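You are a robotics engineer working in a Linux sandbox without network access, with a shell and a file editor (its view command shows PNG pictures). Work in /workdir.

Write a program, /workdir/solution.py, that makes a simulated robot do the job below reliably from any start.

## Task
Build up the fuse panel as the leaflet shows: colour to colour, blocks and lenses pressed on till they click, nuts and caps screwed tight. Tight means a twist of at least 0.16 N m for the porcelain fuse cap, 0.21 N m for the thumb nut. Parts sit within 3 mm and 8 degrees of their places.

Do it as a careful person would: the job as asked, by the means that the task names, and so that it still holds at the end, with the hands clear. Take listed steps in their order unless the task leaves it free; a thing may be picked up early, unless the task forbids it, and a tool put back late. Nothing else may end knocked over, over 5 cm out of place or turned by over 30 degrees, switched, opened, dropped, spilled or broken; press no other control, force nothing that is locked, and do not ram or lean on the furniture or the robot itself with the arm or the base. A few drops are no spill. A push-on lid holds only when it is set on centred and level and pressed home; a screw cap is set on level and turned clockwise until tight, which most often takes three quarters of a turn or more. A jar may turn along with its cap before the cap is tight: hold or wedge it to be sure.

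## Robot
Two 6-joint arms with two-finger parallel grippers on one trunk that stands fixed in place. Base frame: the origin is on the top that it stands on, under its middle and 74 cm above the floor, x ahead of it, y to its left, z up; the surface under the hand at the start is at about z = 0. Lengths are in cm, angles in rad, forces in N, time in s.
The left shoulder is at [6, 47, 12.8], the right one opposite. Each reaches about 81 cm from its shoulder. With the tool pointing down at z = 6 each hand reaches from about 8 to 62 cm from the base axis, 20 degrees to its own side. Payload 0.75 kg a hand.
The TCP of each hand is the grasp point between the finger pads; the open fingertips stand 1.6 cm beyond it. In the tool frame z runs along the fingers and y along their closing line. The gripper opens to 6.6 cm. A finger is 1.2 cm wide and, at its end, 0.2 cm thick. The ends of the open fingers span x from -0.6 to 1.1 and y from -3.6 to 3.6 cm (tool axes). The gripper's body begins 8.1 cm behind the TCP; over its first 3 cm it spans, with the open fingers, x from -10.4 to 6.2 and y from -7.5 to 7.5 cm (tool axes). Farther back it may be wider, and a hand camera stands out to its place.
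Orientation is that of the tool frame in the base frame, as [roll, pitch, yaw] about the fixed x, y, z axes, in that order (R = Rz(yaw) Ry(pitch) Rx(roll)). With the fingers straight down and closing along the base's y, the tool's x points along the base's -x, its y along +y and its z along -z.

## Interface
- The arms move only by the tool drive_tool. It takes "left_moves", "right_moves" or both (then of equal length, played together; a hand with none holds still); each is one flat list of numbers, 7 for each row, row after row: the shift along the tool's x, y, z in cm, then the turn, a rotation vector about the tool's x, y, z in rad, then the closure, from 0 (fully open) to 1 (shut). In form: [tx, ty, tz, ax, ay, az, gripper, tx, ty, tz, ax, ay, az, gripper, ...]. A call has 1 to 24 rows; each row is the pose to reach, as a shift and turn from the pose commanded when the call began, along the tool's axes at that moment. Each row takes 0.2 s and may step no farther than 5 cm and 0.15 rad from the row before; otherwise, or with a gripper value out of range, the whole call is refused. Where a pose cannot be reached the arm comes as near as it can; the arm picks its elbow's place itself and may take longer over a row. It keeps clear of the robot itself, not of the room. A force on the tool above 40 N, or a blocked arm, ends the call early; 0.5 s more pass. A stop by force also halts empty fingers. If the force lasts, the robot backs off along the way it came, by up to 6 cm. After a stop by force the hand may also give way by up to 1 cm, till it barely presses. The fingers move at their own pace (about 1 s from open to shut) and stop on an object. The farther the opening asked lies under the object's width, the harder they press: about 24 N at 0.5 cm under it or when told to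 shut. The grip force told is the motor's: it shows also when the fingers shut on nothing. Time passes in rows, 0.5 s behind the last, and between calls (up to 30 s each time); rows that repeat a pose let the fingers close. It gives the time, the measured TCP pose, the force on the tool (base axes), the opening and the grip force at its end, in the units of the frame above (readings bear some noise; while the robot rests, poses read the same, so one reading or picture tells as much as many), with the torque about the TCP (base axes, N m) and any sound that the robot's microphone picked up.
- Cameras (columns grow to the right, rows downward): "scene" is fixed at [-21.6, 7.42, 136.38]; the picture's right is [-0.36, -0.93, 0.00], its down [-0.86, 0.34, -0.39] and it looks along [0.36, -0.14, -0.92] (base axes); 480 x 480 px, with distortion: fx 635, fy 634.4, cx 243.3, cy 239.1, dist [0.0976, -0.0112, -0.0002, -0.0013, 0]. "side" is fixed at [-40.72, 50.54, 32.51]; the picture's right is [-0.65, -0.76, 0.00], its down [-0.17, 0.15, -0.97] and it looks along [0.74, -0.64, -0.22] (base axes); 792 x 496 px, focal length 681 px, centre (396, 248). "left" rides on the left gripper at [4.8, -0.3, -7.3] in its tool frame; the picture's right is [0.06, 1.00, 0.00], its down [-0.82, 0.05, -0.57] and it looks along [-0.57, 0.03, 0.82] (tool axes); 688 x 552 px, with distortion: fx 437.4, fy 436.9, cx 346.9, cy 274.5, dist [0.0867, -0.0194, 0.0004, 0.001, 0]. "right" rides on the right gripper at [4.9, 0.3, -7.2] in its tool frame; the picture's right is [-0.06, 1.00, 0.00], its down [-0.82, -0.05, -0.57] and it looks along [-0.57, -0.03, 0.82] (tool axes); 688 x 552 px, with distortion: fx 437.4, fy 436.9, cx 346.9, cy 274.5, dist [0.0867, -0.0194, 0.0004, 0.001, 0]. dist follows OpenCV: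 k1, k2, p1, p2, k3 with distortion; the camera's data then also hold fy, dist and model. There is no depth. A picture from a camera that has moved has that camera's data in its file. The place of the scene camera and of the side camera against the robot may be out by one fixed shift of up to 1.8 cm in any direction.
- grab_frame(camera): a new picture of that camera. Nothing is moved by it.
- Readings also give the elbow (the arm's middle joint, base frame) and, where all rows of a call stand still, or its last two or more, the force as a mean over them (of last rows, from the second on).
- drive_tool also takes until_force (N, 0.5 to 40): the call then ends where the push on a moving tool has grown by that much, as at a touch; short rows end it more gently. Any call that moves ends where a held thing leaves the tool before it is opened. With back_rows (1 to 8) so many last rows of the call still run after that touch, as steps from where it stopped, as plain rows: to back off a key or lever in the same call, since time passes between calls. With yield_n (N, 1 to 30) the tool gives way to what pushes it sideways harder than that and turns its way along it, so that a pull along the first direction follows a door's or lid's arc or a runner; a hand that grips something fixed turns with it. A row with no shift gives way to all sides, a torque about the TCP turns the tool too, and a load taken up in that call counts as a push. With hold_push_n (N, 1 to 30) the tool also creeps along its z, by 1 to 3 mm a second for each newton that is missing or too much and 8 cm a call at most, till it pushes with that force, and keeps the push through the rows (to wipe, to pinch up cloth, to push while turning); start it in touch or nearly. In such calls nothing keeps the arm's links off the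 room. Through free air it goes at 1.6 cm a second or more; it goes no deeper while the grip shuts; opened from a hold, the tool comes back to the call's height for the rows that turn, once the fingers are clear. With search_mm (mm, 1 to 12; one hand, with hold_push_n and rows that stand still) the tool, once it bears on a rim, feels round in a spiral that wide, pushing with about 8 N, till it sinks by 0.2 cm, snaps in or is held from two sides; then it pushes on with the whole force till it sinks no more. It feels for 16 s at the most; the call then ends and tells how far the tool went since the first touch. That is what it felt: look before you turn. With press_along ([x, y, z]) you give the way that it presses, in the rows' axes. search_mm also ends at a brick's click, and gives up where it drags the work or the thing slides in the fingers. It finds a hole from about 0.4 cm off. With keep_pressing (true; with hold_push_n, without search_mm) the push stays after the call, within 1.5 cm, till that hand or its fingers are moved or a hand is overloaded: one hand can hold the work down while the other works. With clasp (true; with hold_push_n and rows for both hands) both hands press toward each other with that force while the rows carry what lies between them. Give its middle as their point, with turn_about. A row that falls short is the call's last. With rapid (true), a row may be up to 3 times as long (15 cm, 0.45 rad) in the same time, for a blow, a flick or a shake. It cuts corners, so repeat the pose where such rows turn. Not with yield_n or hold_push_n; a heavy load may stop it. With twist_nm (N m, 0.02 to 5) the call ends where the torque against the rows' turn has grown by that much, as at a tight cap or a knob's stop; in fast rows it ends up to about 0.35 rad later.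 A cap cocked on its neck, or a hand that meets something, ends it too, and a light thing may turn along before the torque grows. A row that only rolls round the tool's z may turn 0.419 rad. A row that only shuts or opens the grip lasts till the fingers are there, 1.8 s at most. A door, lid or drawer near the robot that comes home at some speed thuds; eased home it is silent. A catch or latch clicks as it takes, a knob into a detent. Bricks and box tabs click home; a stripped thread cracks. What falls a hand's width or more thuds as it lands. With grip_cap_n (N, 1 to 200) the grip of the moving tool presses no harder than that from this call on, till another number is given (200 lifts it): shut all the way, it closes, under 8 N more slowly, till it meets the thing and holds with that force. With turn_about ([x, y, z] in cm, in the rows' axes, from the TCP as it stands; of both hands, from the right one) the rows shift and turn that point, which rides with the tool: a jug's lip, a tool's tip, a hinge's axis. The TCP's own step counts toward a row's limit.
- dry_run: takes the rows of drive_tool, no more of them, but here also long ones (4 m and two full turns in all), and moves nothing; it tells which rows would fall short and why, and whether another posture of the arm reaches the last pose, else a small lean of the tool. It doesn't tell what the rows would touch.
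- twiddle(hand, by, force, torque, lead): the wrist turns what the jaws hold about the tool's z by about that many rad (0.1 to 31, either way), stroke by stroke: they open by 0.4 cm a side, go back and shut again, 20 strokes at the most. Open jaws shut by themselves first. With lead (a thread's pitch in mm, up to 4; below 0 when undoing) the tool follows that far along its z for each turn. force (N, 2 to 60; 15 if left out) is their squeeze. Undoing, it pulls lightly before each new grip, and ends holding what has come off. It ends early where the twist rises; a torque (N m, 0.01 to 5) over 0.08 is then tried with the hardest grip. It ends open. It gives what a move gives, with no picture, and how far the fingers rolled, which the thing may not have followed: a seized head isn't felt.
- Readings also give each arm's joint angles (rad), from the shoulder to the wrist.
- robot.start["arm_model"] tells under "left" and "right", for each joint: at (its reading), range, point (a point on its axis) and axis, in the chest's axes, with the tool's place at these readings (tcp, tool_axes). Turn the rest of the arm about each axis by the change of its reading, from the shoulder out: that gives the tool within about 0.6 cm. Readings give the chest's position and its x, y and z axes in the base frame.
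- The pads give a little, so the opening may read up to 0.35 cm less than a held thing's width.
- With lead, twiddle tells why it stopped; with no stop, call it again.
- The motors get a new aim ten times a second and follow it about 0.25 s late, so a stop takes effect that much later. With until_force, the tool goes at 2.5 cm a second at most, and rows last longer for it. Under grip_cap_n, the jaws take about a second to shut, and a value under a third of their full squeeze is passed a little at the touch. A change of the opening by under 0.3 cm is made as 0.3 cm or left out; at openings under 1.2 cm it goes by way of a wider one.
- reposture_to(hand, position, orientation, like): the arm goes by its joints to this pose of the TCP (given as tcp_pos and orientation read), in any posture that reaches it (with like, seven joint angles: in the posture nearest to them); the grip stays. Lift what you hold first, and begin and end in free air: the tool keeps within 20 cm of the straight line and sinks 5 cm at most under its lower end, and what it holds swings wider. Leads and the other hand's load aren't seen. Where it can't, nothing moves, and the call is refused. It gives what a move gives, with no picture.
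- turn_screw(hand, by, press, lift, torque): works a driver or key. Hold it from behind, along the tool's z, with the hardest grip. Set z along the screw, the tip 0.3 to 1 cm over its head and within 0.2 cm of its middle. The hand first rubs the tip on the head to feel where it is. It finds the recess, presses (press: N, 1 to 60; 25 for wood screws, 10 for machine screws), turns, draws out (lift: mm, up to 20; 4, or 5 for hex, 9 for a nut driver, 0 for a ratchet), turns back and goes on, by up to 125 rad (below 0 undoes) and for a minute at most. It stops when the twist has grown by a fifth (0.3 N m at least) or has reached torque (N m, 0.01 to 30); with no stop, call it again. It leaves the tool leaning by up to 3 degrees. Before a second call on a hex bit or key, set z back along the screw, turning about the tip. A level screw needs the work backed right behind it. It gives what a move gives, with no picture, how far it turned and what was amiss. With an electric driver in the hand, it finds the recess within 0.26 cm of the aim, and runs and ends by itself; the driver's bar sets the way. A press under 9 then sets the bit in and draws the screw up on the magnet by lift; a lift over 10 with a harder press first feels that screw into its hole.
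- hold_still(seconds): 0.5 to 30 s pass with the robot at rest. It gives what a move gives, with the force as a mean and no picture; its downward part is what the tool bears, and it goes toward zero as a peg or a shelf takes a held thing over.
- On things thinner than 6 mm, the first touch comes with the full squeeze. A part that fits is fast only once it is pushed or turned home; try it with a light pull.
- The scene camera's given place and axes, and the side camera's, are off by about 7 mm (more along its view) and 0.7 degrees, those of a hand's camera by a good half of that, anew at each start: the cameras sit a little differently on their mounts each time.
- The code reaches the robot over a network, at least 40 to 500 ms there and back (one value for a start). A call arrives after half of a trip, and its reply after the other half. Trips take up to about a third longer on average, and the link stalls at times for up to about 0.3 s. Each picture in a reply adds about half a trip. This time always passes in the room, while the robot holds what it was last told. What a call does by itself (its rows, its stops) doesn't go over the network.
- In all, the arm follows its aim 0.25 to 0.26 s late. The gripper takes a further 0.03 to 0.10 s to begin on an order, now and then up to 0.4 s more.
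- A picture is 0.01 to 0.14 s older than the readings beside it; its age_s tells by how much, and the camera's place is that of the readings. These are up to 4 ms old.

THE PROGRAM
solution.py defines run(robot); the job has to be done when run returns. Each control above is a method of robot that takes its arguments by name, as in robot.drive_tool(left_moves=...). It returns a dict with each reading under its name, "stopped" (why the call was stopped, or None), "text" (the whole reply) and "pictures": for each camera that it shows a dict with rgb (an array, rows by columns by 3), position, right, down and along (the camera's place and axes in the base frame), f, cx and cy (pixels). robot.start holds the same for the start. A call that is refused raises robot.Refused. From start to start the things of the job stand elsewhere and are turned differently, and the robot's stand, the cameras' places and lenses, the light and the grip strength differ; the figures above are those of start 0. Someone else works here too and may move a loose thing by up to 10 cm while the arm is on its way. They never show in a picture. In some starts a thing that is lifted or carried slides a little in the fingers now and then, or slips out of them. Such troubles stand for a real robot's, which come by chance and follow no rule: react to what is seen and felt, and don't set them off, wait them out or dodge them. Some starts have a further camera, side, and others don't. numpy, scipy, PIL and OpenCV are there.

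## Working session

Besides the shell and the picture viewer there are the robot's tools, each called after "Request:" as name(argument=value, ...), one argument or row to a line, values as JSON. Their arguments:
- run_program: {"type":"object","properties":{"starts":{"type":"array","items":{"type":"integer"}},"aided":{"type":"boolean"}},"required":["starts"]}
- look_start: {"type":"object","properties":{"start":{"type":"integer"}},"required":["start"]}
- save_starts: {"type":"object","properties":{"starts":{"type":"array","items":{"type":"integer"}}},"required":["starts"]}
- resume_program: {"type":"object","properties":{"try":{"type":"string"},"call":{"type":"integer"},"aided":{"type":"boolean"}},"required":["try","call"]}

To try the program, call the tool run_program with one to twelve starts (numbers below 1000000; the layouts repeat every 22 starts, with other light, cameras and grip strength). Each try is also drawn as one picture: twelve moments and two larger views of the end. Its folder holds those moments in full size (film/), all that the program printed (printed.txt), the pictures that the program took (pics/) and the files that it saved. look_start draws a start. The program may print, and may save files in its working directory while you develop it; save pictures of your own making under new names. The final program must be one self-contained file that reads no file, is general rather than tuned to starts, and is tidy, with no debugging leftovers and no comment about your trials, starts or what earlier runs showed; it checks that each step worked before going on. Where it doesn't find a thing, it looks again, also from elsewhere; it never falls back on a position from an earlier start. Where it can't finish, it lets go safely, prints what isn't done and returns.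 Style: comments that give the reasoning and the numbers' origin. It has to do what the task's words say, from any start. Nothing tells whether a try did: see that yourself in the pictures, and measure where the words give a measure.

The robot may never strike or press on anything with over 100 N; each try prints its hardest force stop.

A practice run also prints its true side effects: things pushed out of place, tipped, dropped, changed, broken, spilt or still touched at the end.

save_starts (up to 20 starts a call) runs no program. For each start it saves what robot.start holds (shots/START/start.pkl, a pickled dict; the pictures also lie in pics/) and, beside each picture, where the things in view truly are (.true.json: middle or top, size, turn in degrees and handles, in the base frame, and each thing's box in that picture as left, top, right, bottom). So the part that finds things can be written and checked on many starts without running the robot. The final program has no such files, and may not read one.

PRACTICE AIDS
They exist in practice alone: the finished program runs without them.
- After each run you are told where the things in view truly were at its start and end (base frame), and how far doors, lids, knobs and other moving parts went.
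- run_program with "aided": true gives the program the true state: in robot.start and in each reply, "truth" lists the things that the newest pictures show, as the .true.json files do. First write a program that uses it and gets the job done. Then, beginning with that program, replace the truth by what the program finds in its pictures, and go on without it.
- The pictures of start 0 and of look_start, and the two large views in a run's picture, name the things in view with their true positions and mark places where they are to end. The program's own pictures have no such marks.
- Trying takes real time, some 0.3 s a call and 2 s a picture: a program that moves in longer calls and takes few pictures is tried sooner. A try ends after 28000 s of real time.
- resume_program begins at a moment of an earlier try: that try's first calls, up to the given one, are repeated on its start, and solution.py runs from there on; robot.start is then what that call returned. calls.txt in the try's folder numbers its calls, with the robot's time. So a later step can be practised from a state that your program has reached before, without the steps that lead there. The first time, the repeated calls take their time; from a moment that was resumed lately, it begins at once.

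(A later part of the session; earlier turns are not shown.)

Request:
run_program(
  starts=[120,122,123,124,125,126,127,128,129,130,131,132],
  aided=false,
)

```text
start 120: the program ran to its end; ended at 2082 s after 1023 calls; force stops 0; side effects: none; picture: runs/033_start120/film.png
truly, at the start (base frame, cm): fuse panel middle [27.7, -16.6, 3.0], turned -88.0 degrees; cover plate middle [44.5, -15.8, 0.9], turned -89.0 degrees; green gauge ring middle [51.4, 2.6, 0.9], turned -158.0 degrees; green fuse cartridge middle [33.1, 10.7, 2.4], turned 51.0 degrees; red gauge ring middle [10.2, -4.0, 0.9], turned -153.0 degrees; red fuse cartridge middle [53.8, 19.4, 2.4], turned 164.0 degrees; blue gauge ring middle [35.0, 1.7, 0.9], turned 65.0 degrees; blue fuse cartridge middle [35.1, 26.7, 2.4], turned -143.0 degrees; blue terminal block middle [35.1, -38.7, 0.8], turned 155.0 degrees; green terminal block middle [15.8, -15.6, 0.8], turned -129.0 degrees; thumb nut middle [23.6, -36.2, 0.8], turned 1.0 degrees; thumb nut middle [27.9, -51.0, 0.8], turned -123.0 degrees; lamp lens middle [50.4, -34.7, 1.1], turned -97.0 degrees; lamp lens middle [7.0, -33.9, 1.1], turned -159.0 degrees; lamp lens middle [37.8, -52.6, 1.1], turned -27.0 degrees; porcelain fuse cap middle [26.4, 7.3, 2.1], turned 138.0 degrees
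truly, at the end (base frame, cm): fuse panel middle [27.6, -16.5, 3.0], turned -88.0 degrees; cover plate middle [27.6, -16.4, 4.9], turned -88.0 degrees; green gauge ring middle [30.4, -10.0, 4.0], turned -120.0 degrees; green fuse cartridge middle [30.4, -9.9, 5.9], turned 24.0 degrees; red gauge ring middle [30.6, -16.5, 4.0], turned -107.0 degrees; red fuse cartridge middle [30.6, -16.4, 5.9], turned 136.0 degrees; blue gauge ring middle [30.8, -23.0, 4.0], turned -69.0 degrees; blue fuse cartridge middle [30.9, -22.9, 5.9], turned -154.0 degrees; blue terminal block middle [29.9, -5.7, 2.6], turned -88.0 degrees; green terminal block middle [30.6, -27.3, 2.6], turned -88.0 degrees; thumb nut middle [23.1, -5.9, 5.2], turned 156.0 degrees; thumb nut middle [23.8, -27.5, 5.2], turned 34.0 degrees; lamp lens middle [23.4, -16.7, 5.5], turned 162.0 degrees; lamp lens middle [23.7, -23.2, 5.5], turned 157.0 degrees; lamp lens middle [23.2, -10.2, 5.5], turned 56.0 degrees; porcelain fuse cap middle [30.6, -16.4, 6.0], turned 115.0 degrees
The panel is built up.

start 122: the program ran to its end; ended at 2360 s after 1067 calls; force stops 0; side effects: none; picture: runs/033_start122/film.png
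truly, at the start (base frame, cm): fuse panel middle [22.2, -27.2, 3.0], turned 6.0 degrees; cover plate middle [44.5, -15.0, 0.9], turned -90.0 degrees; green gauge ring middle [23.8, 12.0, 0.9], turned -111.0 degrees; green fuse cartridge middle [49.8, 15.9, 2.4], turned 137.0 degrees; red gauge ring middle [32.5, 6.6, 0.9], turned 143.0 degrees; red fuse cartridge middle [27.1, 27.0, 2.4], turned 4.0 degrees; blue gauge ring middle [35.6, 23.7, 0.9], turned -128.0 degrees; blue fuse cartridge middle [27.4, -2.7, 2.4], turned -175.0 degrees; blue terminal block middle [46.7, -41.9, 0.8], turned 148.0 degrees; green terminal block middle [35.1, -52.3, 0.8], turned -133.0 degrees; thumb nut middle [18.0, -39.2, 0.8], turned -19.0 degrees; thumb nut middle [26.8, -42.9, 0.8], turned -146.0 degrees; lamp lens middle [25.6, -14.6, 1.1], turned -88.0 degrees; lamp lens middle [49.6, -35.3, 1.1], turned -169.0 degrees; lamp lens middle [21.7, -44.6, 1.1], turned -38.0 degrees; porcelain fuse cap middle [49.8, 2.4, 2.1], turned -176.0 degrees
truly, at the end (base frame, cm): fuse panel middle [22.2, -27.2, 3.0], turned 6.0 degrees; cover plate middle [22.2, -27.1, 4.9], turned 6.0 degrees; green gauge ring middle [15.4, -25.0, 4.0], turned -131.0 degrees; green fuse cartridge middle [15.5, -24.9, 5.9], turned 84.0 degrees; red gauge ring middle [21.9, -24.3, 4.0], turned 136.0 degrees; red fuse cartridge middle [21.9, -24.2, 5.9], turned 72.0 degrees; blue gauge ring middle [28.3, -23.6, 4.0], turned 29.0 degrees; blue fuse cartridge middle [28.4, -23.5, 5.9], turned 175.0 degrees; blue terminal block middle [11.2, -25.8, 2.6], turned -174.0 degrees; green terminal block middle [32.7, -23.4, 2.6], turned -174.0 degrees; thumb nut middle [33.4, -30.2, 5.2], turned 56.0 degrees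; thumb nut middle [12.0, -32.5, 5.2], turned -117.0 degrees; lamp lens middle [16.2, -32.1, 5.5], turned -97.0 degrees; lamp lens middle [22.7, -31.4, 5.5], turned 53.0 degrees; lamp lens middle [29.2, -30.7, 5.5], turned 72.0 degrees; porcelain fuse cap middle [28.4, -23.5, 6.0], turned 140.0 degrees
The panel is built up.

start 123: the program ran to its end; ended at 2219 s after 1056 calls; force stops 0; side effects: none; picture: runs/033_start123/film.png
truly, at the start (base frame, cm): fuse panel middle [28.0, -14.9, 3.0], turned -86.0 degrees; cover plate middle [44.5, -15.0, 0.9], turned -90.0 degrees; green gauge ring middle [44.6, 23.4, 0.9], turned -84.0 degrees; green fuse cartridge middle [57.2, 11.7, 2.4], turned -81.0 degrees; red gauge ring middle [25.9, 10.6, 0.9], turned 153.0 degrees; red fuse cartridge middle [53.1, 12.7, 2.4], turned -2.0 degrees; blue gauge ring middle [33.8, 2.3, 0.9], turned -154.0 degrees; blue fuse cartridge middle [50.0, 1.3, 2.4], turned -92.0 degrees; blue terminal block middle [42.4, -34.5, 0.8], turned -107.0 degrees; green terminal block middle [25.8, -48.7, 0.8], turned 108.0 degrees; thumb nut middle [15.1, -10.4, 0.8], turned -172.0 degrees; thumb nut middle [29.2, -37.9, 0.8], turned -166.0 degrees; lamp lens middle [47.3, -40.0, 1.1], turned -34.0 degrees; lamp lens middle [35.4, -41.6, 1.1], turned 140.0 degrees; lamp lens middle [15.4, -31.3, 1.1], turned 19.0 degrees; porcelain fuse cap middle [26.5, 23.0, 2.1], turned -165.0 degrees
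truly, at the end (base frame, cm): fuse panel middle [28.0, -14.8, 3.0], turned -86.0 degrees; cover plate middle [28.1, -14.7, 4.9], turned -86.0 degrees; green gauge ring middle [30.5, -8.2, 4.0], turned 160.0 degrees; green fuse cartridge middle [30.6, -8.1, 5.9], turned 82.0 degrees; red gauge ring middle [30.9, -14.7, 4.0], turned 157.0 degrees; red fuse cartridge middle [31.0, -14.6, 5.9], turned -179.0 degrees; blue gauge ring middle [31.3, -21.2, 4.0], turned 94.0 degrees; blue fuse cartridge middle [31.4, -21.1, 5.9], turned 100.0 degrees; blue terminal block middle [29.9, -3.9, 2.6], turned 94.0 degrees; green terminal block middle [31.3, -25.4, 2.6], turned 94.0 degrees; thumb nut middle [24.5, -25.9, 5.2], turned -135.0 degrees; thumb nut middle [23.1, -4.3, 5.2], turned 22.0 degrees; lamp lens middle [23.8, -15.1, 5.5], turned 17.0 degrees; lamp lens middle [23.4, -8.6, 5.5], turned 128.0 degrees; lamp lens middle [24.2, -21.6, 5.5], turned -9.0 degrees; porcelain fuse cap middle [31.0, -14.6, 6.0], turned 122.0 degrees
The panel is built up.

start 124: the program ran to its end; ended at 2564 s after 1036 calls; force stops 0; side effects: none; picture: runs/033_start124/film.png
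truly, at the start (base frame, cm): fuse panel middle [27.5, -15.0, 3.0], turned -90.0 degrees; cover plate middle [44.0, -18.2, 0.9], turned -91.0 degrees; green gauge ring middle [49.1, 19.3, 0.9], turned -103.0 degrees; green fuse cartridge middle [48.7, 2.3, 2.4], turned -165.0 degrees; red gauge ring middle [36.9, 19.1, 0.9], turned -8.0 degrees; red fuse cartridge middle [28.1, 24.2, 2.4], turned -62.0 degrees; blue gauge ring middle [15.7, 13.7, 0.9], turned 19.0 degrees; blue fuse cartridge middle [13.5, -15.7, 2.4], turned 51.0 degrees; blue terminal block middle [33.2, -40.1, 0.8], turned -92.0 degrees; green terminal block middle [27.1, -33.1, 0.8], turned -22.0 degrees; thumb nut middle [43.1, -38.4, 0.8], turned -176.0 degrees; thumb nut middle [16.3, -32.8, 0.8], turned 66.0 degrees; lamp lens middle [41.4, -45.7, 1.1], turned -33.0 degrees; lamp lens middle [16.6, -26.0, 1.1], turned -61.0 degrees; lamp lens middle [26.1, -54.4, 1.1], turned 65.0 degrees; porcelain fuse cap middle [7.5, 6.8, 2.1], turned 99.0 degrees
truly, at the end (base frame, cm): fuse panel middle [27.4, -15.0, 3.0], turned -90.0 degrees; cover plate middle [27.4, -14.9, 4.9], turned -90.0 degrees; green gauge ring middle [30.4, -8.5, 4.0], turned -123.0 degrees; green fuse cartridge middle [30.4, -8.5, 5.9], turned -122.0 degrees; red fuse cartridge middle [30.4, -14.9, 5.9], turned -77.0 degrees; blue gauge ring middle [30.4, -21.4, 4.0], turned 1.0 degrees; blue fuse cartridge middle [30.4, -21.4, 5.9], turned 40.0 degrees; blue terminal block middle [30.1, -4.2, 2.6], turned -90.0 degrees; green terminal block middle [30.0, -25.8, 2.6], turned -90.0 degrees; thumb nut middle [23.3, -4.2, 5.2], turned 13.0 degrees; thumb nut middle [23.2, -25.8, 5.2], turned 97.0 degrees; lamp lens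 middle [23.2, -8.5, 5.5], turned -37.0 degrees; lamp lens middle [23.2, -15.0, 5.5], turned -13.0 degrees; lamp lens middle [23.2, -21.5, 5.5], turned 30.0 degrees; porcelain fuse cap middle [30.4, -21.5, 6.0], turned 125.0 degrees; porcelain fuse cap middle [30.4, -15.0, 6.0], turned 131.0 degrees
The panel is built up.

start 125: the program ran to its end; ended at 2232 s after 1111 calls; force stops 0; side effects: none; picture: runs/033_start125/film.png
truly, at the start (base frame, cm): fuse panel middle [27.7, -18.6, 3.0], turned -90.0 degrees; cover plate middle [44.5, -15.0, 0.9], turned -90.0 degrees; green gauge ring middle [34.6, 24.2, 0.9], turned 131.0 degrees; green fuse cartridge middle [48.6, 3.8, 2.4], turned 49.0 degrees; red gauge ring middle [28.0, 24.4, 0.9], turned -47.0 degrees; red fuse cartridge middle [36.9, 19.5, 2.4], turned 57.0 degrees; blue gauge ring middle [9.0, 16.6, 0.9], turned -63.0 degrees; blue fuse cartridge middle [50.5, 24.8, 2.4], turned 27.0 degrees; blue terminal block middle [13.6, -17.9, 0.8], turned 132.0 degrees; green terminal block middle [48.2, -34.3, 0.8], turned 174.0 degrees; thumb nut middle [22.9, -36.8, 0.8], turned 168.0 degrees; thumb nut middle [28.3, -41.7, 0.8], turned 95.0 degrees; lamp lens middle [6.8, -32.2, 1.1], turned 58.0 degrees; lamp lens middle [49.1, -41.1, 1.1], turned -12.0 degrees; lamp lens middle [31.6, -51.4, 1.1], turned 54.0 degrees; porcelain fuse cap middle [12.8, -4.1, 2.1], turned 156.0 degrees
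truly, at the end (base frame, cm): fuse panel middle [27.6, -18.5, 3.0], turned -90.0 degrees; cover plate middle [27.6, -18.5, 4.9], turned -89.0 degrees; green gauge ring middle [30.5, -12.0, 4.0], turned -135.0 degrees; green fuse cartridge middle [30.5, -12.0, 5.9], turned 35.0 degrees; red gauge ring middle [30.5, -18.5, 4.0], turned -46.0 degrees; red fuse cartridge middle [30.6, -18.5, 5.9], turned 37.0 degrees; blue gauge ring middle [30.6, -25.1, 4.0], turned -45.0 degrees; blue fuse cartridge middle [30.6, -24.9, 5.9], turned 70.0 degrees; blue terminal block middle [30.1, -7.7, 2.6], turned 90.0 degrees; green terminal block middle [30.2, -29.3, 2.6], turned -89.0 degrees; thumb nut middle [23.4, -29.3, 5.2], turned -145.0 degrees; thumb nut middle [23.3, -7.7, 5.2], turned -80.0 degrees; lamp lens middle [23.4, -25.0, 5.5], turned 15.0 degrees; lamp lens middle [23.4, -12.0, 5.5], turned -27.0 degrees; lamp lens middle [23.4, -18.5, 5.5], turned -171.0 degrees; porcelain fuse cap middle [30.6, -25.0, 6.0], turned 119.0 degrees
The panel is built up.

start 126: the program ran to its end; ended at 2342 s after 1110 calls; force stops 0; side effects: none; picture: runs/033_start126/film.png
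truly, at the start (base frame, cm): fuse panel middle [15.5, -19.0, 3.0], turned -1.0 degrees; cover plate middle [39.5, -10.0, 0.9], turned -90.0 degrees; green gauge ring middle [16.7, 16.4, 0.9], turned -59.0 degrees; green fuse cartridge middle [3.1, 19.8, 2.4], turned -70.0 degrees; red gauge ring middle [28.9, 24.4, 0.9], turned 80.0 degrees; red fuse cartridge middle [10.0, 16.7, 2.4], turned 72.0 degrees; blue gauge ring middle [19.1, 5.6, 0.9], turned -62.0 degrees; blue fuse cartridge middle [23.8, 15.9, 2.4], turned 169.0 degrees; blue terminal block middle [2.2, -33.0, 0.8], turned 59.0 degrees; green terminal block middle [25.1, -43.0, 0.8], turned -140.0 degrees; thumb nut middle [36.4, -29.7, 0.8], turned -77.0 degrees; thumb nut middle [36.9, -35.3, 0.8], turned 84.0 degrees; lamp lens middle [44.4, -33.5, 1.1], turned 147.0 degrees; lamp lens middle [26.7, -37.0, 1.1], turned -47.0 degrees; lamp lens middle [13.6, -32.6, 1.1], turned -50.0 degrees; porcelain fuse cap middle [16.7, -2.5, 2.1], turned 178.0 degrees
truly, at the end (base frame, cm): fuse panel middle [15.4, -19.0, 3.0], turned -1.0 degrees; cover plate middle [15.4, -18.8, 4.9], turned -1.0 degrees; green gauge ring middle [9.0, -15.9, 4.0], turned -31.0 degrees; green fuse cartridge middle [9.0, -15.8, 5.9], turned -125.0 degrees; red fuse cartridge middle [15.4, -16.0, 5.9], turned 56.0 degrees; blue gauge ring middle [21.9, -16.0, 4.0], turned 13.0 degrees; blue fuse cartridge middle [22.0, -16.0, 5.9], turned -139.0 degrees; blue terminal block middle [4.7, -16.2, 2.6], turned 179.0 degrees; green terminal block middle [26.3, -16.5, 2.6], turned 179.0 degrees; thumb nut middle [4.6, -23.0, 5.2], turned -67.0 degrees; thumb nut middle [26.2, -23.3, 5.2], turned 166.0 degrees; lamp lens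 middle [15.4, -23.1, 5.5], turned -27.0 degrees; lamp lens middle [8.9, -23.0, 5.5], turned 8.0 degrees; lamp lens middle [21.9, -23.3, 5.5], turned 17.0 degrees; porcelain fuse cap middle [15.5, -16.0, 6.0], turned 152.0 degrees; porcelain fuse cap middle [22.0, -16.1, 6.0], turned -36.0 degrees
The panel is built up.

start 127: the program ran to its end; ended at 2190 s after 1094 calls; force stops 0; side effects: none; picture: runs/033_start127/film.png
truly, at the start (base frame, cm): fuse panel middle [28.5, -13.7, 3.0], turned -91.0 degrees; cover plate middle [45.0, -15.0, 0.9], turned -91.0 degrees; green gauge ring middle [45.8, 23.6, 0.9], turned 176.0 degrees; green fuse cartridge middle [25.2, 7.9, 2.4], turned -94.0 degrees; red gauge ring middle [26.3, 25.3, 0.9], turned -75.0 degrees; red fuse cartridge middle [37.3, 6.6, 2.4], turned -28.0 degrees; blue gauge ring middle [30.4, 11.3, 0.9], turned 39.0 degrees; blue fuse cartridge middle [7.9, 14.8, 2.4], turned 110.0 degrees; blue terminal block middle [34.0, -37.7, 0.8], turned 57.0 degrees; green terminal block middle [35.5, -43.9, 0.8], turned -27.0 degrees; thumb nut middle [24.9, -34.1, 0.8], turned -118.0 degrees; thumb nut middle [4.0, -30.5, 0.8], turned 8.0 degrees; lamp lens middle [13.1, -27.6, 1.1], turned -15.0 degrees; lamp lens middle [48.4, -40.6, 1.1], turned -180.0 degrees; lamp lens middle [45.2, -44.7, 1.1], turned -36.0 degrees; porcelain fuse cap middle [15.6, -1.8, 2.1], turned 116.0 degrees
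truly, at the end (base frame, cm): fuse panel middle [28.5, -13.5, 3.0], turned -91.0 degrees; cover plate middle [28.5, -13.4, 4.9], turned -91.0 degrees; green gauge ring middle [31.5, -7.1, 4.0], turned 74.0 degrees; green fuse cartridge middle [31.6, -7.0, 5.9], turned -111.0 degrees; red gauge ring middle [31.4, -13.6, 4.0], turned -51.0 degrees; red fuse cartridge middle [31.5, -13.5, 5.9], turned -39.0 degrees; blue gauge ring middle [31.3, -20.1, 4.0], turned 46.0 degrees; blue fuse cartridge middle [31.4, -20.0, 5.9], turned 88.0 degrees; blue terminal block middle [31.2, -2.7, 2.6], turned 90.0 degrees; green terminal block middle [30.9, -24.3, 2.6], turned 89.0 degrees; thumb nut middle [24.4, -2.6, 5.2], turned 37.0 degrees; thumb nut middle [24.1, -24.2, 5.2], turned 27.0 degrees; lamp lens middle [24.3, -13.4, 5.5], turned -32.0 degrees; lamp lens middle [24.2, -19.9, 5.5], turned -134.0 degrees; lamp lens middle [24.4, -6.9, 5.5], turned -50.0 degrees; porcelain fuse cap middle [31.4, -20.0, 6.0], turned -63.0 degrees
The panel is built up.

start 128: the program ran to its end; ended at 2134 s after 981 calls; force stops 0; side effects: none; picture: runs/033_start128/film.png
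truly, at the start (base frame, cm): fuse panel middle [19.6, -28.1, 3.0], turned 175.0 degrees; cover plate middle [44.8, -15.8, 0.9], turned -91.0 degrees; green gauge ring middle [23.8, -8.4, 0.9], turned -123.0 degrees; green fuse cartridge middle [19.2, -17.1, 2.4], turned -34.0 degrees; red gauge ring middle [36.2, 17.7, 0.9], turned 96.0 degrees; red fuse cartridge middle [30.3, 0.2, 2.4], turned -28.0 degrees; blue gauge ring middle [49.3, 4.0, 0.9], turned -55.0 degrees; blue fuse cartridge middle [22.3, 28.6, 2.4], turned 13.0 degrees; blue terminal block middle [43.6, -52.6, 0.8], turned -135.0 degrees; green terminal block middle [44.2, -34.9, 0.8], turned -173.0 degrees; thumb nut middle [38.3, -40.0, 0.8], turned -138.0 degrees; thumb nut middle [36.9, -49.0, 0.8], turned -89.0 degrees; lamp lens middle [49.8, -33.6, 1.1], turned -26.0 degrees; lamp lens middle [21.1, -52.8, 1.1], turned -171.0 degrees; lamp lens middle [22.6, -42.2, 1.1], turned 20.0 degrees; porcelain fuse cap middle [22.5, 14.6, 2.1], turned 11.0 degrees
truly, at the end (base frame, cm): fuse panel middle [19.5, -28.2, 3.0], turned 174.0 degrees; cover plate middle [19.4, -28.2, 4.9], turned 174.0 degrees; green gauge ring middle [25.6, -31.9, 4.0], turned -83.0 degrees; green fuse cartridge middle [25.6, -31.8, 5.9], turned 6.0 degrees; red gauge ring middle [19.2, -31.2, 4.0], turned 57.0 degrees; red fuse cartridge middle [19.2, -31.2, 5.9], turned -37.0 degrees; blue gauge ring middle [12.7, -30.5, 4.0], turned -61.0 degrees; blue fuse cartridge middle [12.7, -30.4, 5.9], turned 7.0 degrees; blue terminal block middle [30.0, -31.9, 2.6], turned 174.0 degrees; green terminal block middle [8.5, -29.7, 2.6], turned 174.0 degrees; thumb nut middle [30.7, -25.1, 5.2], turned -33.0 degrees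; thumb nut middle [9.2, -22.9, 5.2], turned 132.0 degrees; lamp lens middle [19.9, -24.0, 5.5], turned -141.0 degrees; lamp lens middle [13.5, -23.3, 5.5], turned 176.0 degrees; lamp lens middle [26.4, -24.7, 5.5], turned 160.0 degrees; porcelain fuse cap middle [19.2, -31.2, 6.0], turned 128.0 degrees
The panel is built up.

start 129: the program ran to its end; ended at 2629 s after 1166 calls; force stops 0; side effects: none; picture: runs/033_start129/film.png
truly, at the start (base frame, cm): fuse panel middle [28.7, -14.4, 3.0], turned -90.0 degrees; cover plate middle [44.5, -15.0, 0.9], turned -90.0 degrees; green gauge ring middle [49.7, 2.8, 0.9], turned -93.0 degrees; green fuse cartridge middle [22.6, 1.8, 2.4], turned 86.0 degrees; red gauge ring middle [18.1, 14.1, 0.9], turned -48.0 degrees; red fuse cartridge middle [22.5, 6.3, 2.4], turned -69.0 degrees; blue gauge ring middle [55.4, 21.2, 0.9], turned -86.0 degrees; blue fuse cartridge middle [32.6, 22.2, 2.4], turned -171.0 degrees; blue terminal block middle [34.1, -33.6, 0.8], turned -122.0 degrees; green terminal block middle [38.2, -45.5, 0.8], turned 11.0 degrees; thumb nut middle [16.0, -34.7, 0.8], turned -64.0 degrees; thumb nut middle [19.9, -49.2, 0.8], turned 97.0 degrees; lamp lens middle [45.5, -33.8, 1.1], turned 12.0 degrees; lamp lens middle [15.9, -16.0, 1.1], turned 28.0 degrees; lamp lens middle [43.0, -38.5, 1.1], turned -5.0 degrees; porcelain fuse cap middle [10.3, -6.9, 2.1], turned 73.0 degrees
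truly, at the end (base frame, cm): fuse panel middle [28.6, -14.3, 3.0], turned -90.0 degrees; cover plate middle [28.6, -14.2, 4.9], turned -89.0 degrees; green gauge ring middle [31.6, -7.9, 4.0], turned 68.0 degrees; green fuse cartridge middle [31.6, -7.8, 5.9], turned 72.0 degrees; red gauge ring middle [31.6, -14.4, 4.0], turned -66.0 degrees; red fuse cartridge middle [31.7, -14.3, 5.9], turned -89.0 degrees; blue gauge ring middle [31.6, -20.9, 4.0], turned 28.0 degrees; blue fuse cartridge middle [31.6, -20.8, 5.9], turned 176.0 degrees; blue terminal block middle [31.2, -3.5, 2.6], turned -90.0 degrees; green terminal block middle [31.3, -25.1, 2.6], turned 90.0 degrees; thumb nut middle [24.4, -3.5, 5.2], turned 159.0 degrees; thumb nut middle [24.5, -25.1, 5.2], turned -145.0 degrees; lamp lens middle [24.4, -7.8, 5.5], turned -11.0 degrees; lamp lens middle [24.4, -14.3, 5.5], turned 18.0 degrees; lamp lens middle [24.4, -20.8, 5.5], turned -29.0 degrees; porcelain fuse cap middle [31.6, -20.8, 6.0], turned -135.0 degrees
The panel is built up.

start 130: the program ran to its end; ended at 2172 s after 1085 calls; force stops 0; side effects: none; picture: runs/033_start130/film.png
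truly, at the start (base frame, cm): fuse panel middle [27.5, -10.0, 3.0], turned -90.0 degrees; cover plate middle [44.2, -9.8, 0.9], turned -89.0 degrees; green gauge ring middle [34.0, 7.2, 0.9], turned -120.0 degrees; green fuse cartridge middle [12.3, 22.5, 2.4], turned 136.0 degrees; red gauge ring middle [16.8, 0.0, 0.9], turned 77.0 degrees; red fuse cartridge middle [49.2, 9.9, 2.4], turned 78.0 degrees; blue gauge ring middle [34.2, 24.7, 0.9], turned 129.0 degrees; blue fuse cartridge middle [58.0, 14.7, 2.4], turned 144.0 degrees; blue terminal block middle [37.7, -43.6, 0.8], turned 140.0 degrees; green terminal block middle [34.3, -29.5, 0.8], turned -167.0 degrees; thumb nut middle [56.1, -35.3, 0.8], turned 121.0 degrees; thumb nut middle [40.1, -30.7, 0.8], turned -76.0 degrees; lamp lens middle [47.0, -31.3, 1.1], turned -41.0 degrees; lamp lens middle [14.6, -34.7, 1.1], turned -42.0 degrees; lamp lens middle [24.1, -35.1, 1.1], turned 160.0 degrees; porcelain fuse cap middle [24.6, 23.8, 2.1], turned -8.0 degrees
truly, at the end (base frame, cm): fuse panel middle [27.6, -9.9, 3.0], turned -90.0 degrees; cover plate middle [27.7, -9.7, 4.9], turned -90.0 degrees; green gauge ring middle [30.6, -3.4, 4.0], turned -166.0 degrees; green fuse cartridge middle [30.6, -3.3, 5.9], turned 122.0 degrees; red gauge ring middle [30.6, -9.9, 4.0], turned 3.0 degrees; red fuse cartridge middle [30.6, -9.8, 5.9], turned 68.0 degrees; blue gauge ring middle [30.5, -16.4, 4.0], turned 115.0 degrees; blue fuse cartridge middle [30.5, -16.3, 5.9], turned 3.0 degrees; blue terminal block middle [30.2, 0.9, 2.6], turned 90.0 degrees; green terminal block middle [30.2, -20.7, 2.6], turned 90.0 degrees; thumb nut middle [23.4, -20.6, 5.2], turned -76.0 degrees; thumb nut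 middle [23.4, 1.0, 5.2], turned 83.0 degrees; lamp lens middle [23.4, -9.8, 5.5], turned 38.0 degrees; lamp lens middle [23.4, -16.3, 5.5], turned -9.0 degrees; lamp lens middle [23.4, -3.3, 5.5], turned 116.0 degrees; porcelain fuse cap middle [30.6, -3.4, 6.0], turned 143.0 degrees
The panel is built up.

start 131: the program ran to its end; ended at 2214 s after 1019 calls; force stops 0; side effects: none; picture: runs/033_start131/film.png
truly, at the start (base frame, cm): fuse panel middle [28.2, -13.2, 3.0], turned -89.0 degrees; cover plate middle [44.8, -22.9, 0.9], turned 86.0 degrees; green gauge ring middle [41.7, -4.7, 0.9], turned -143.0 degrees; green fuse cartridge middle [50.2, 8.9, 2.4], turned 14.0 degrees; red gauge ring middle [30.5, 24.4, 0.9], turned -20.0 degrees; red fuse cartridge middle [50.2, 17.1, 2.4], turned -63.0 degrees; blue gauge ring middle [14.2, -5.3, 0.9], turned 39.0 degrees; blue fuse cartridge middle [16.1, 3.8, 2.4], turned -64.0 degrees; blue terminal block middle [20.4, -45.3, 0.8], turned 155.0 degrees; green terminal block middle [33.5, -34.0, 0.8], turned 170.0 degrees; thumb nut middle [47.3, -43.5, 0.8], turned 66.0 degrees; thumb nut middle [15.4, -36.0, 0.8], turned -166.0 degrees; lamp lens middle [42.4, -42.0, 1.1], turned -64.0 degrees; lamp lens middle [27.0, -32.8, 1.1], turned -140.0 degrees; lamp lens middle [37.8, -53.1, 1.1], turned -9.0 degrees; porcelain fuse cap middle [15.1, -16.1, 2.1], turned -115.0 degrees
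truly, at the end (base frame, cm): fuse panel middle [28.1, -13.1, 3.0], turned -89.0 degrees; cover plate middle [28.2, -13.0, 4.9], turned -89.0 degrees; green gauge ring middle [30.9, -6.7, 4.0], turned -138.0 degrees; green fuse cartridge middle [31.0, -6.5, 6.0], turned 1.0 degrees; red gauge ring middle [31.1, -13.2, 4.0], turned -82.0 degrees; red fuse cartridge middle [31.2, -13.1, 6.0], turned -77.0 degrees; blue gauge ring middle [31.2, -19.6, 4.0], turned 25.0 degrees; blue fuse cartridge middle [31.2, -19.6, 5.9], turned -78.0 degrees; blue terminal block middle [30.5, -2.3, 2.6], turned 91.0 degrees; green terminal block middle [30.9, -23.9, 2.6], turned -88.0 degrees; thumb nut middle [23.7, -2.4, 5.2], turned -98.0 degrees; thumb nut middle [24.1, -24.0, 5.2], turned -92.0 degrees; lamp lens middle [23.8, -6.7, 5.5], turned -78.0 degrees; lamp lens middle [23.9, -13.2, 5.5], turned -151.0 degrees; lamp lens middle [24.0, -19.7, 5.5], turned -39.0 degrees; porcelain fuse cap middle [31.1, -13.1, 6.0], turned -98.0 degrees
The panel is built up.

start 132: the program ran to its end; ended at 2458 s after 1023 calls; force stops 0; side effects: none; picture: runs/033_start132/film.png
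truly, at the start (base frame, cm): fuse panel middle [28.4, -14.6, 3.0], turned -94.0 degrees; cover plate middle [44.7, -15.5, 0.9], turned -89.0 degrees; green gauge ring middle [12.7, 20.1, 0.9], turned 85.0 degrees; green fuse cartridge middle [50.2, 10.4, 2.4], turned 116.0 degrees; red gauge ring middle [32.1, 8.2, 0.9], turned 140.0 degrees; red fuse cartridge middle [25.9, 13.7, 2.4], turned 26.0 degrees; blue gauge ring middle [16.9, -9.1, 0.9], turned -59.0 degrees; blue fuse cartridge middle [33.5, 14.5, 2.4], turned -45.0 degrees; blue terminal block middle [35.5, -41.7, 0.8], turned -34.0 degrees; green terminal block middle [15.8, -26.2, 0.8], turned -56.0 degrees; thumb nut middle [41.6, -51.7, 0.8], turned 23.0 degrees; thumb nut middle [16.9, -34.9, 0.8], turned -18.0 degrees; lamp lens middle [16.2, -15.9, 1.1], turned -72.0 degrees; lamp lens middle [34.5, -34.4, 1.1], turned 15.0 degrees; lamp lens middle [56.2, -42.9, 1.1], turned -95.0 degrees; porcelain fuse cap middle [30.8, 20.7, 2.1], turned -132.0 degrees
truly, at the end (base frame, cm): fuse panel middle [28.3, -14.5, 3.0], turned -94.0 degrees; cover plate middle [28.4, -14.4, 4.9], turned -94.0 degrees; green gauge ring middle [31.7, -8.2, 4.0], turned 68.0 degrees; green fuse cartridge middle [31.7, -8.2, 5.9], turned 101.0 degrees; red gauge ring middle [31.3, -14.7, 4.0], turned 123.0 degrees; red fuse cartridge middle [31.3, -14.7, 5.9], turned 1.0 degrees; blue gauge ring middle [30.8, -21.2, 4.0], turned -78.0 degrees; blue fuse cartridge middle [30.9, -21.1, 5.9], turned -66.0 degrees; blue terminal block middle [31.6, -3.9, 2.6], turned 86.0 degrees; green terminal block middle [30.2, -25.4, 2.6], turned -93.0 degrees; thumb nut middle [24.8, -3.4, 5.2], turned -65.0 degrees; thumb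 nut middle [23.4, -25.0, 5.2], turned 18.0 degrees; lamp lens middle [24.1, -14.2, 5.5], turned -152.0 degrees; lamp lens middle [24.6, -7.7, 5.5], turned -18.0 degrees; lamp lens middle [23.7, -20.7, 5.5], turned 36.0 degrees; porcelain fuse cap middle [31.7, -8.2, 6.0], turned 168.0 degrees
The panel is built up.
```

```bash
cd /workdir; cmp solution.py runs/033_start132/solution.py && echo "tested file is in place"; python3 - <<'EOF'
import cv2,glob,numpy as np
ims=[]
for s in [120]+list(range(122,133)):
    fs=sorted(glob.glob(f'runs/033_start{s}/pics/*_right.png'),key=lambda f:int(f.split('/')[-1].split('_')[0]))
    e=cv2.imread(sorted(glob.glob(f'runs/033_start{s}/film/11_*.png'))[0])
    e=cv2.resize(e[80:360,170:470],(300,280),interpolation=cv2.INTER_CUBIC)
    h=cv2.resize(cv2.imread(fs[-1]),(349,280),interpolation=cv2.INTER_AREA)
    im=np.hstack([e,h]);cv2.putText(im,str(s),(5,25),0,.8,(0,255,255),2);ims.append(im)
cv2.imwrite('v/ends033.png',np.vstack([np.hstack(ims[i:i+3]) for i in range(0,12,3)]))
rows=[]
for s in (124,126):
    calls=[l.split() for l in open(f'runs/033_start{s}/calls.txt') if 'grab_frame' in l]
    fs=sorted((f for f in glob.glob(f'runs/033_start{s}/pics/*.png') if '/000_' not in f),key=lambda f:int(f.split('/')[-1].split('_')[0]))
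    sel=[(c,f) for c,f in zip(calls,fs) if 430<float(c[1])<760 and 'right' in f]
    sel=[sel[i] for i in np.linspace(0,len(sel)-1,16).astype(int)]
    t=[]
    for c,f in sel:
        im=cv2.resize(cv2.imread(f),(230,184),interpolation=cv2.INTER_AREA);cv2.putText(im,f'{s} {c[1]}s',(3,15),0,.5,(0,255,255),1);t.append(im)
    rows+=[np.hstack(t[:8]),np.hstack(t[8:])]
cv2.imwrite('v/rings033.png',np.vstack(rows))
EOF
```

```text
tested file is in place
```

View /workdir/v/ends033.png

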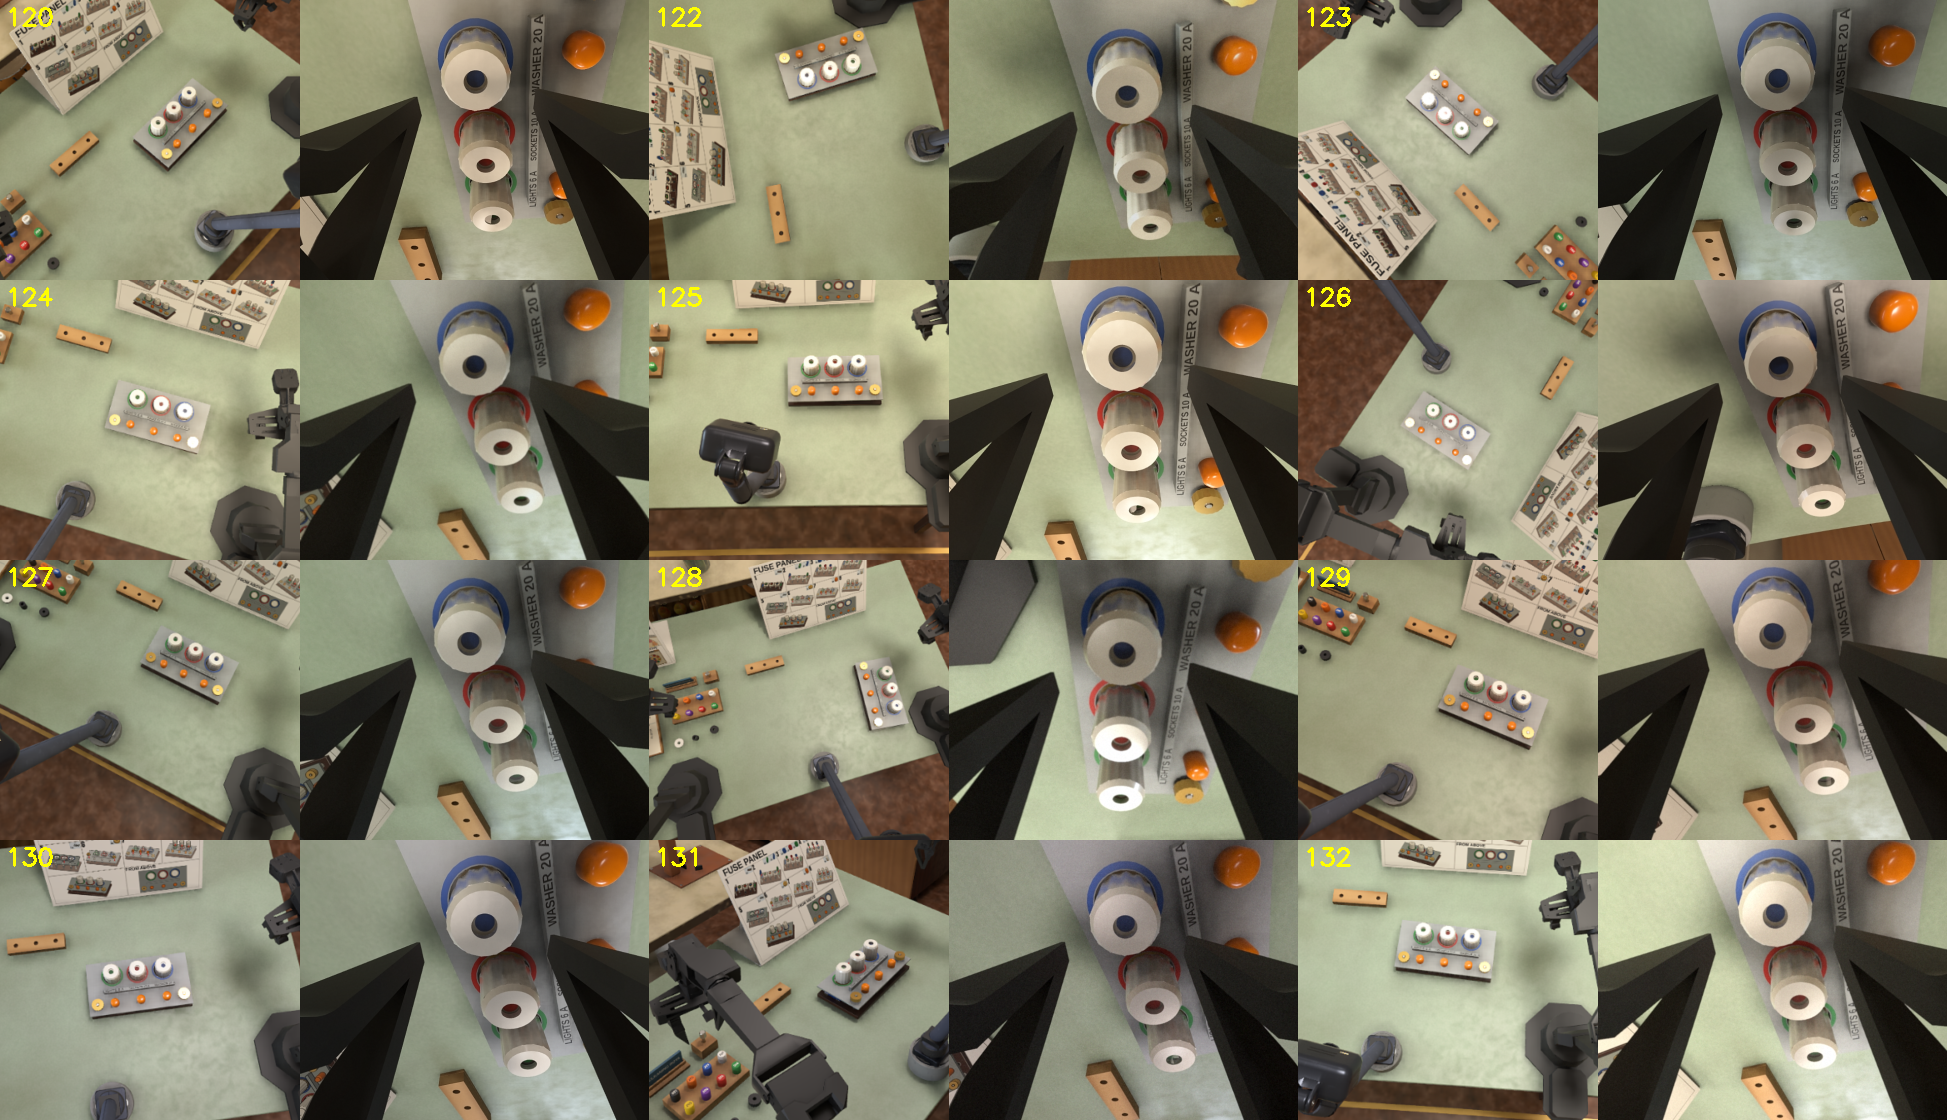

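View /workdir/v/rings033.png

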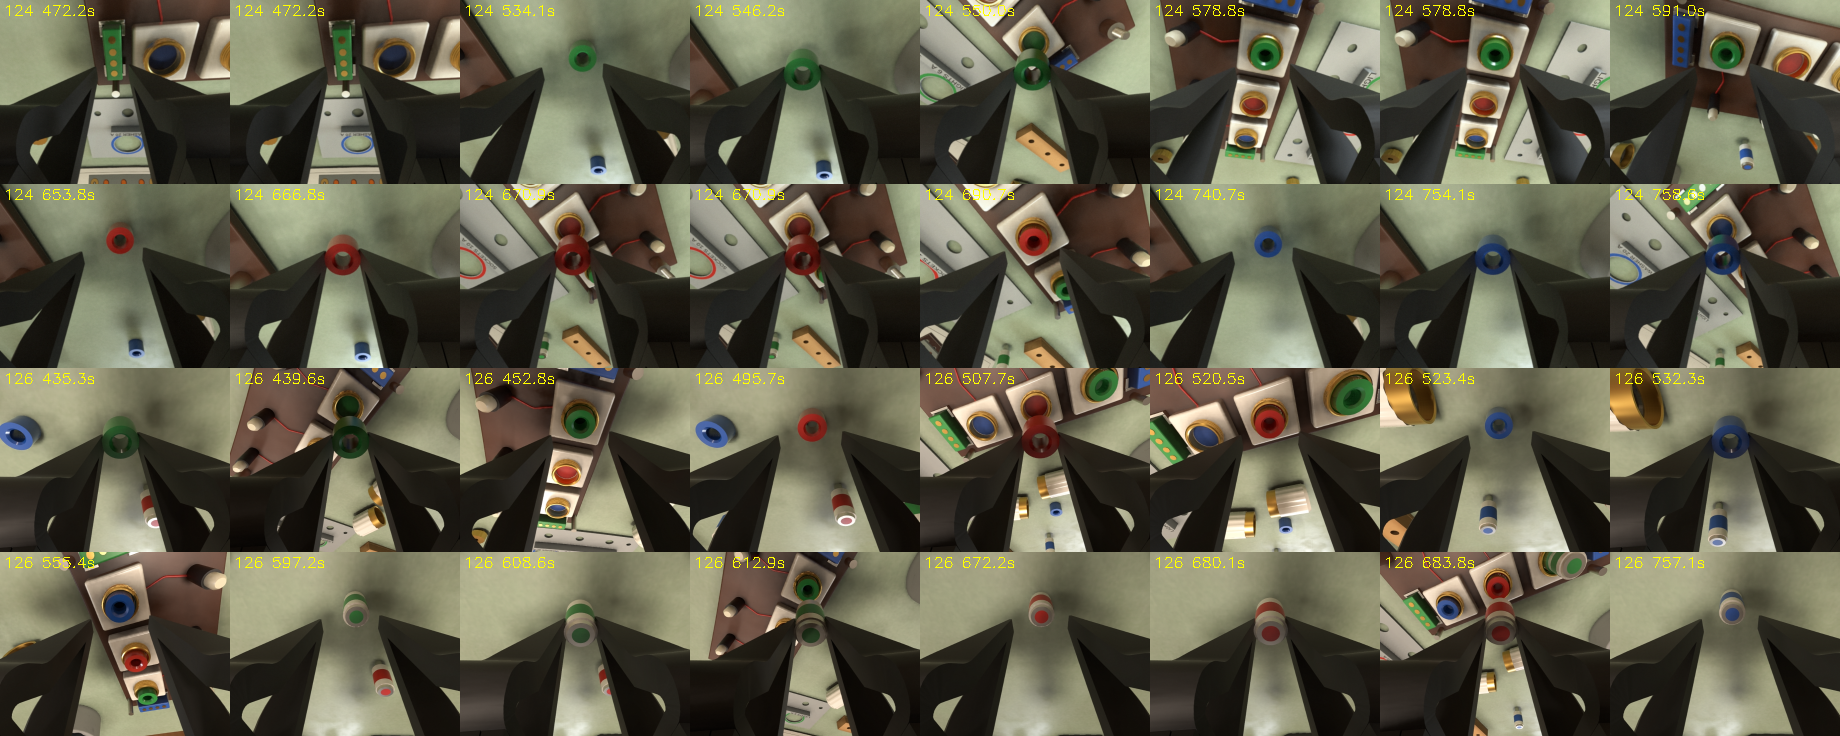

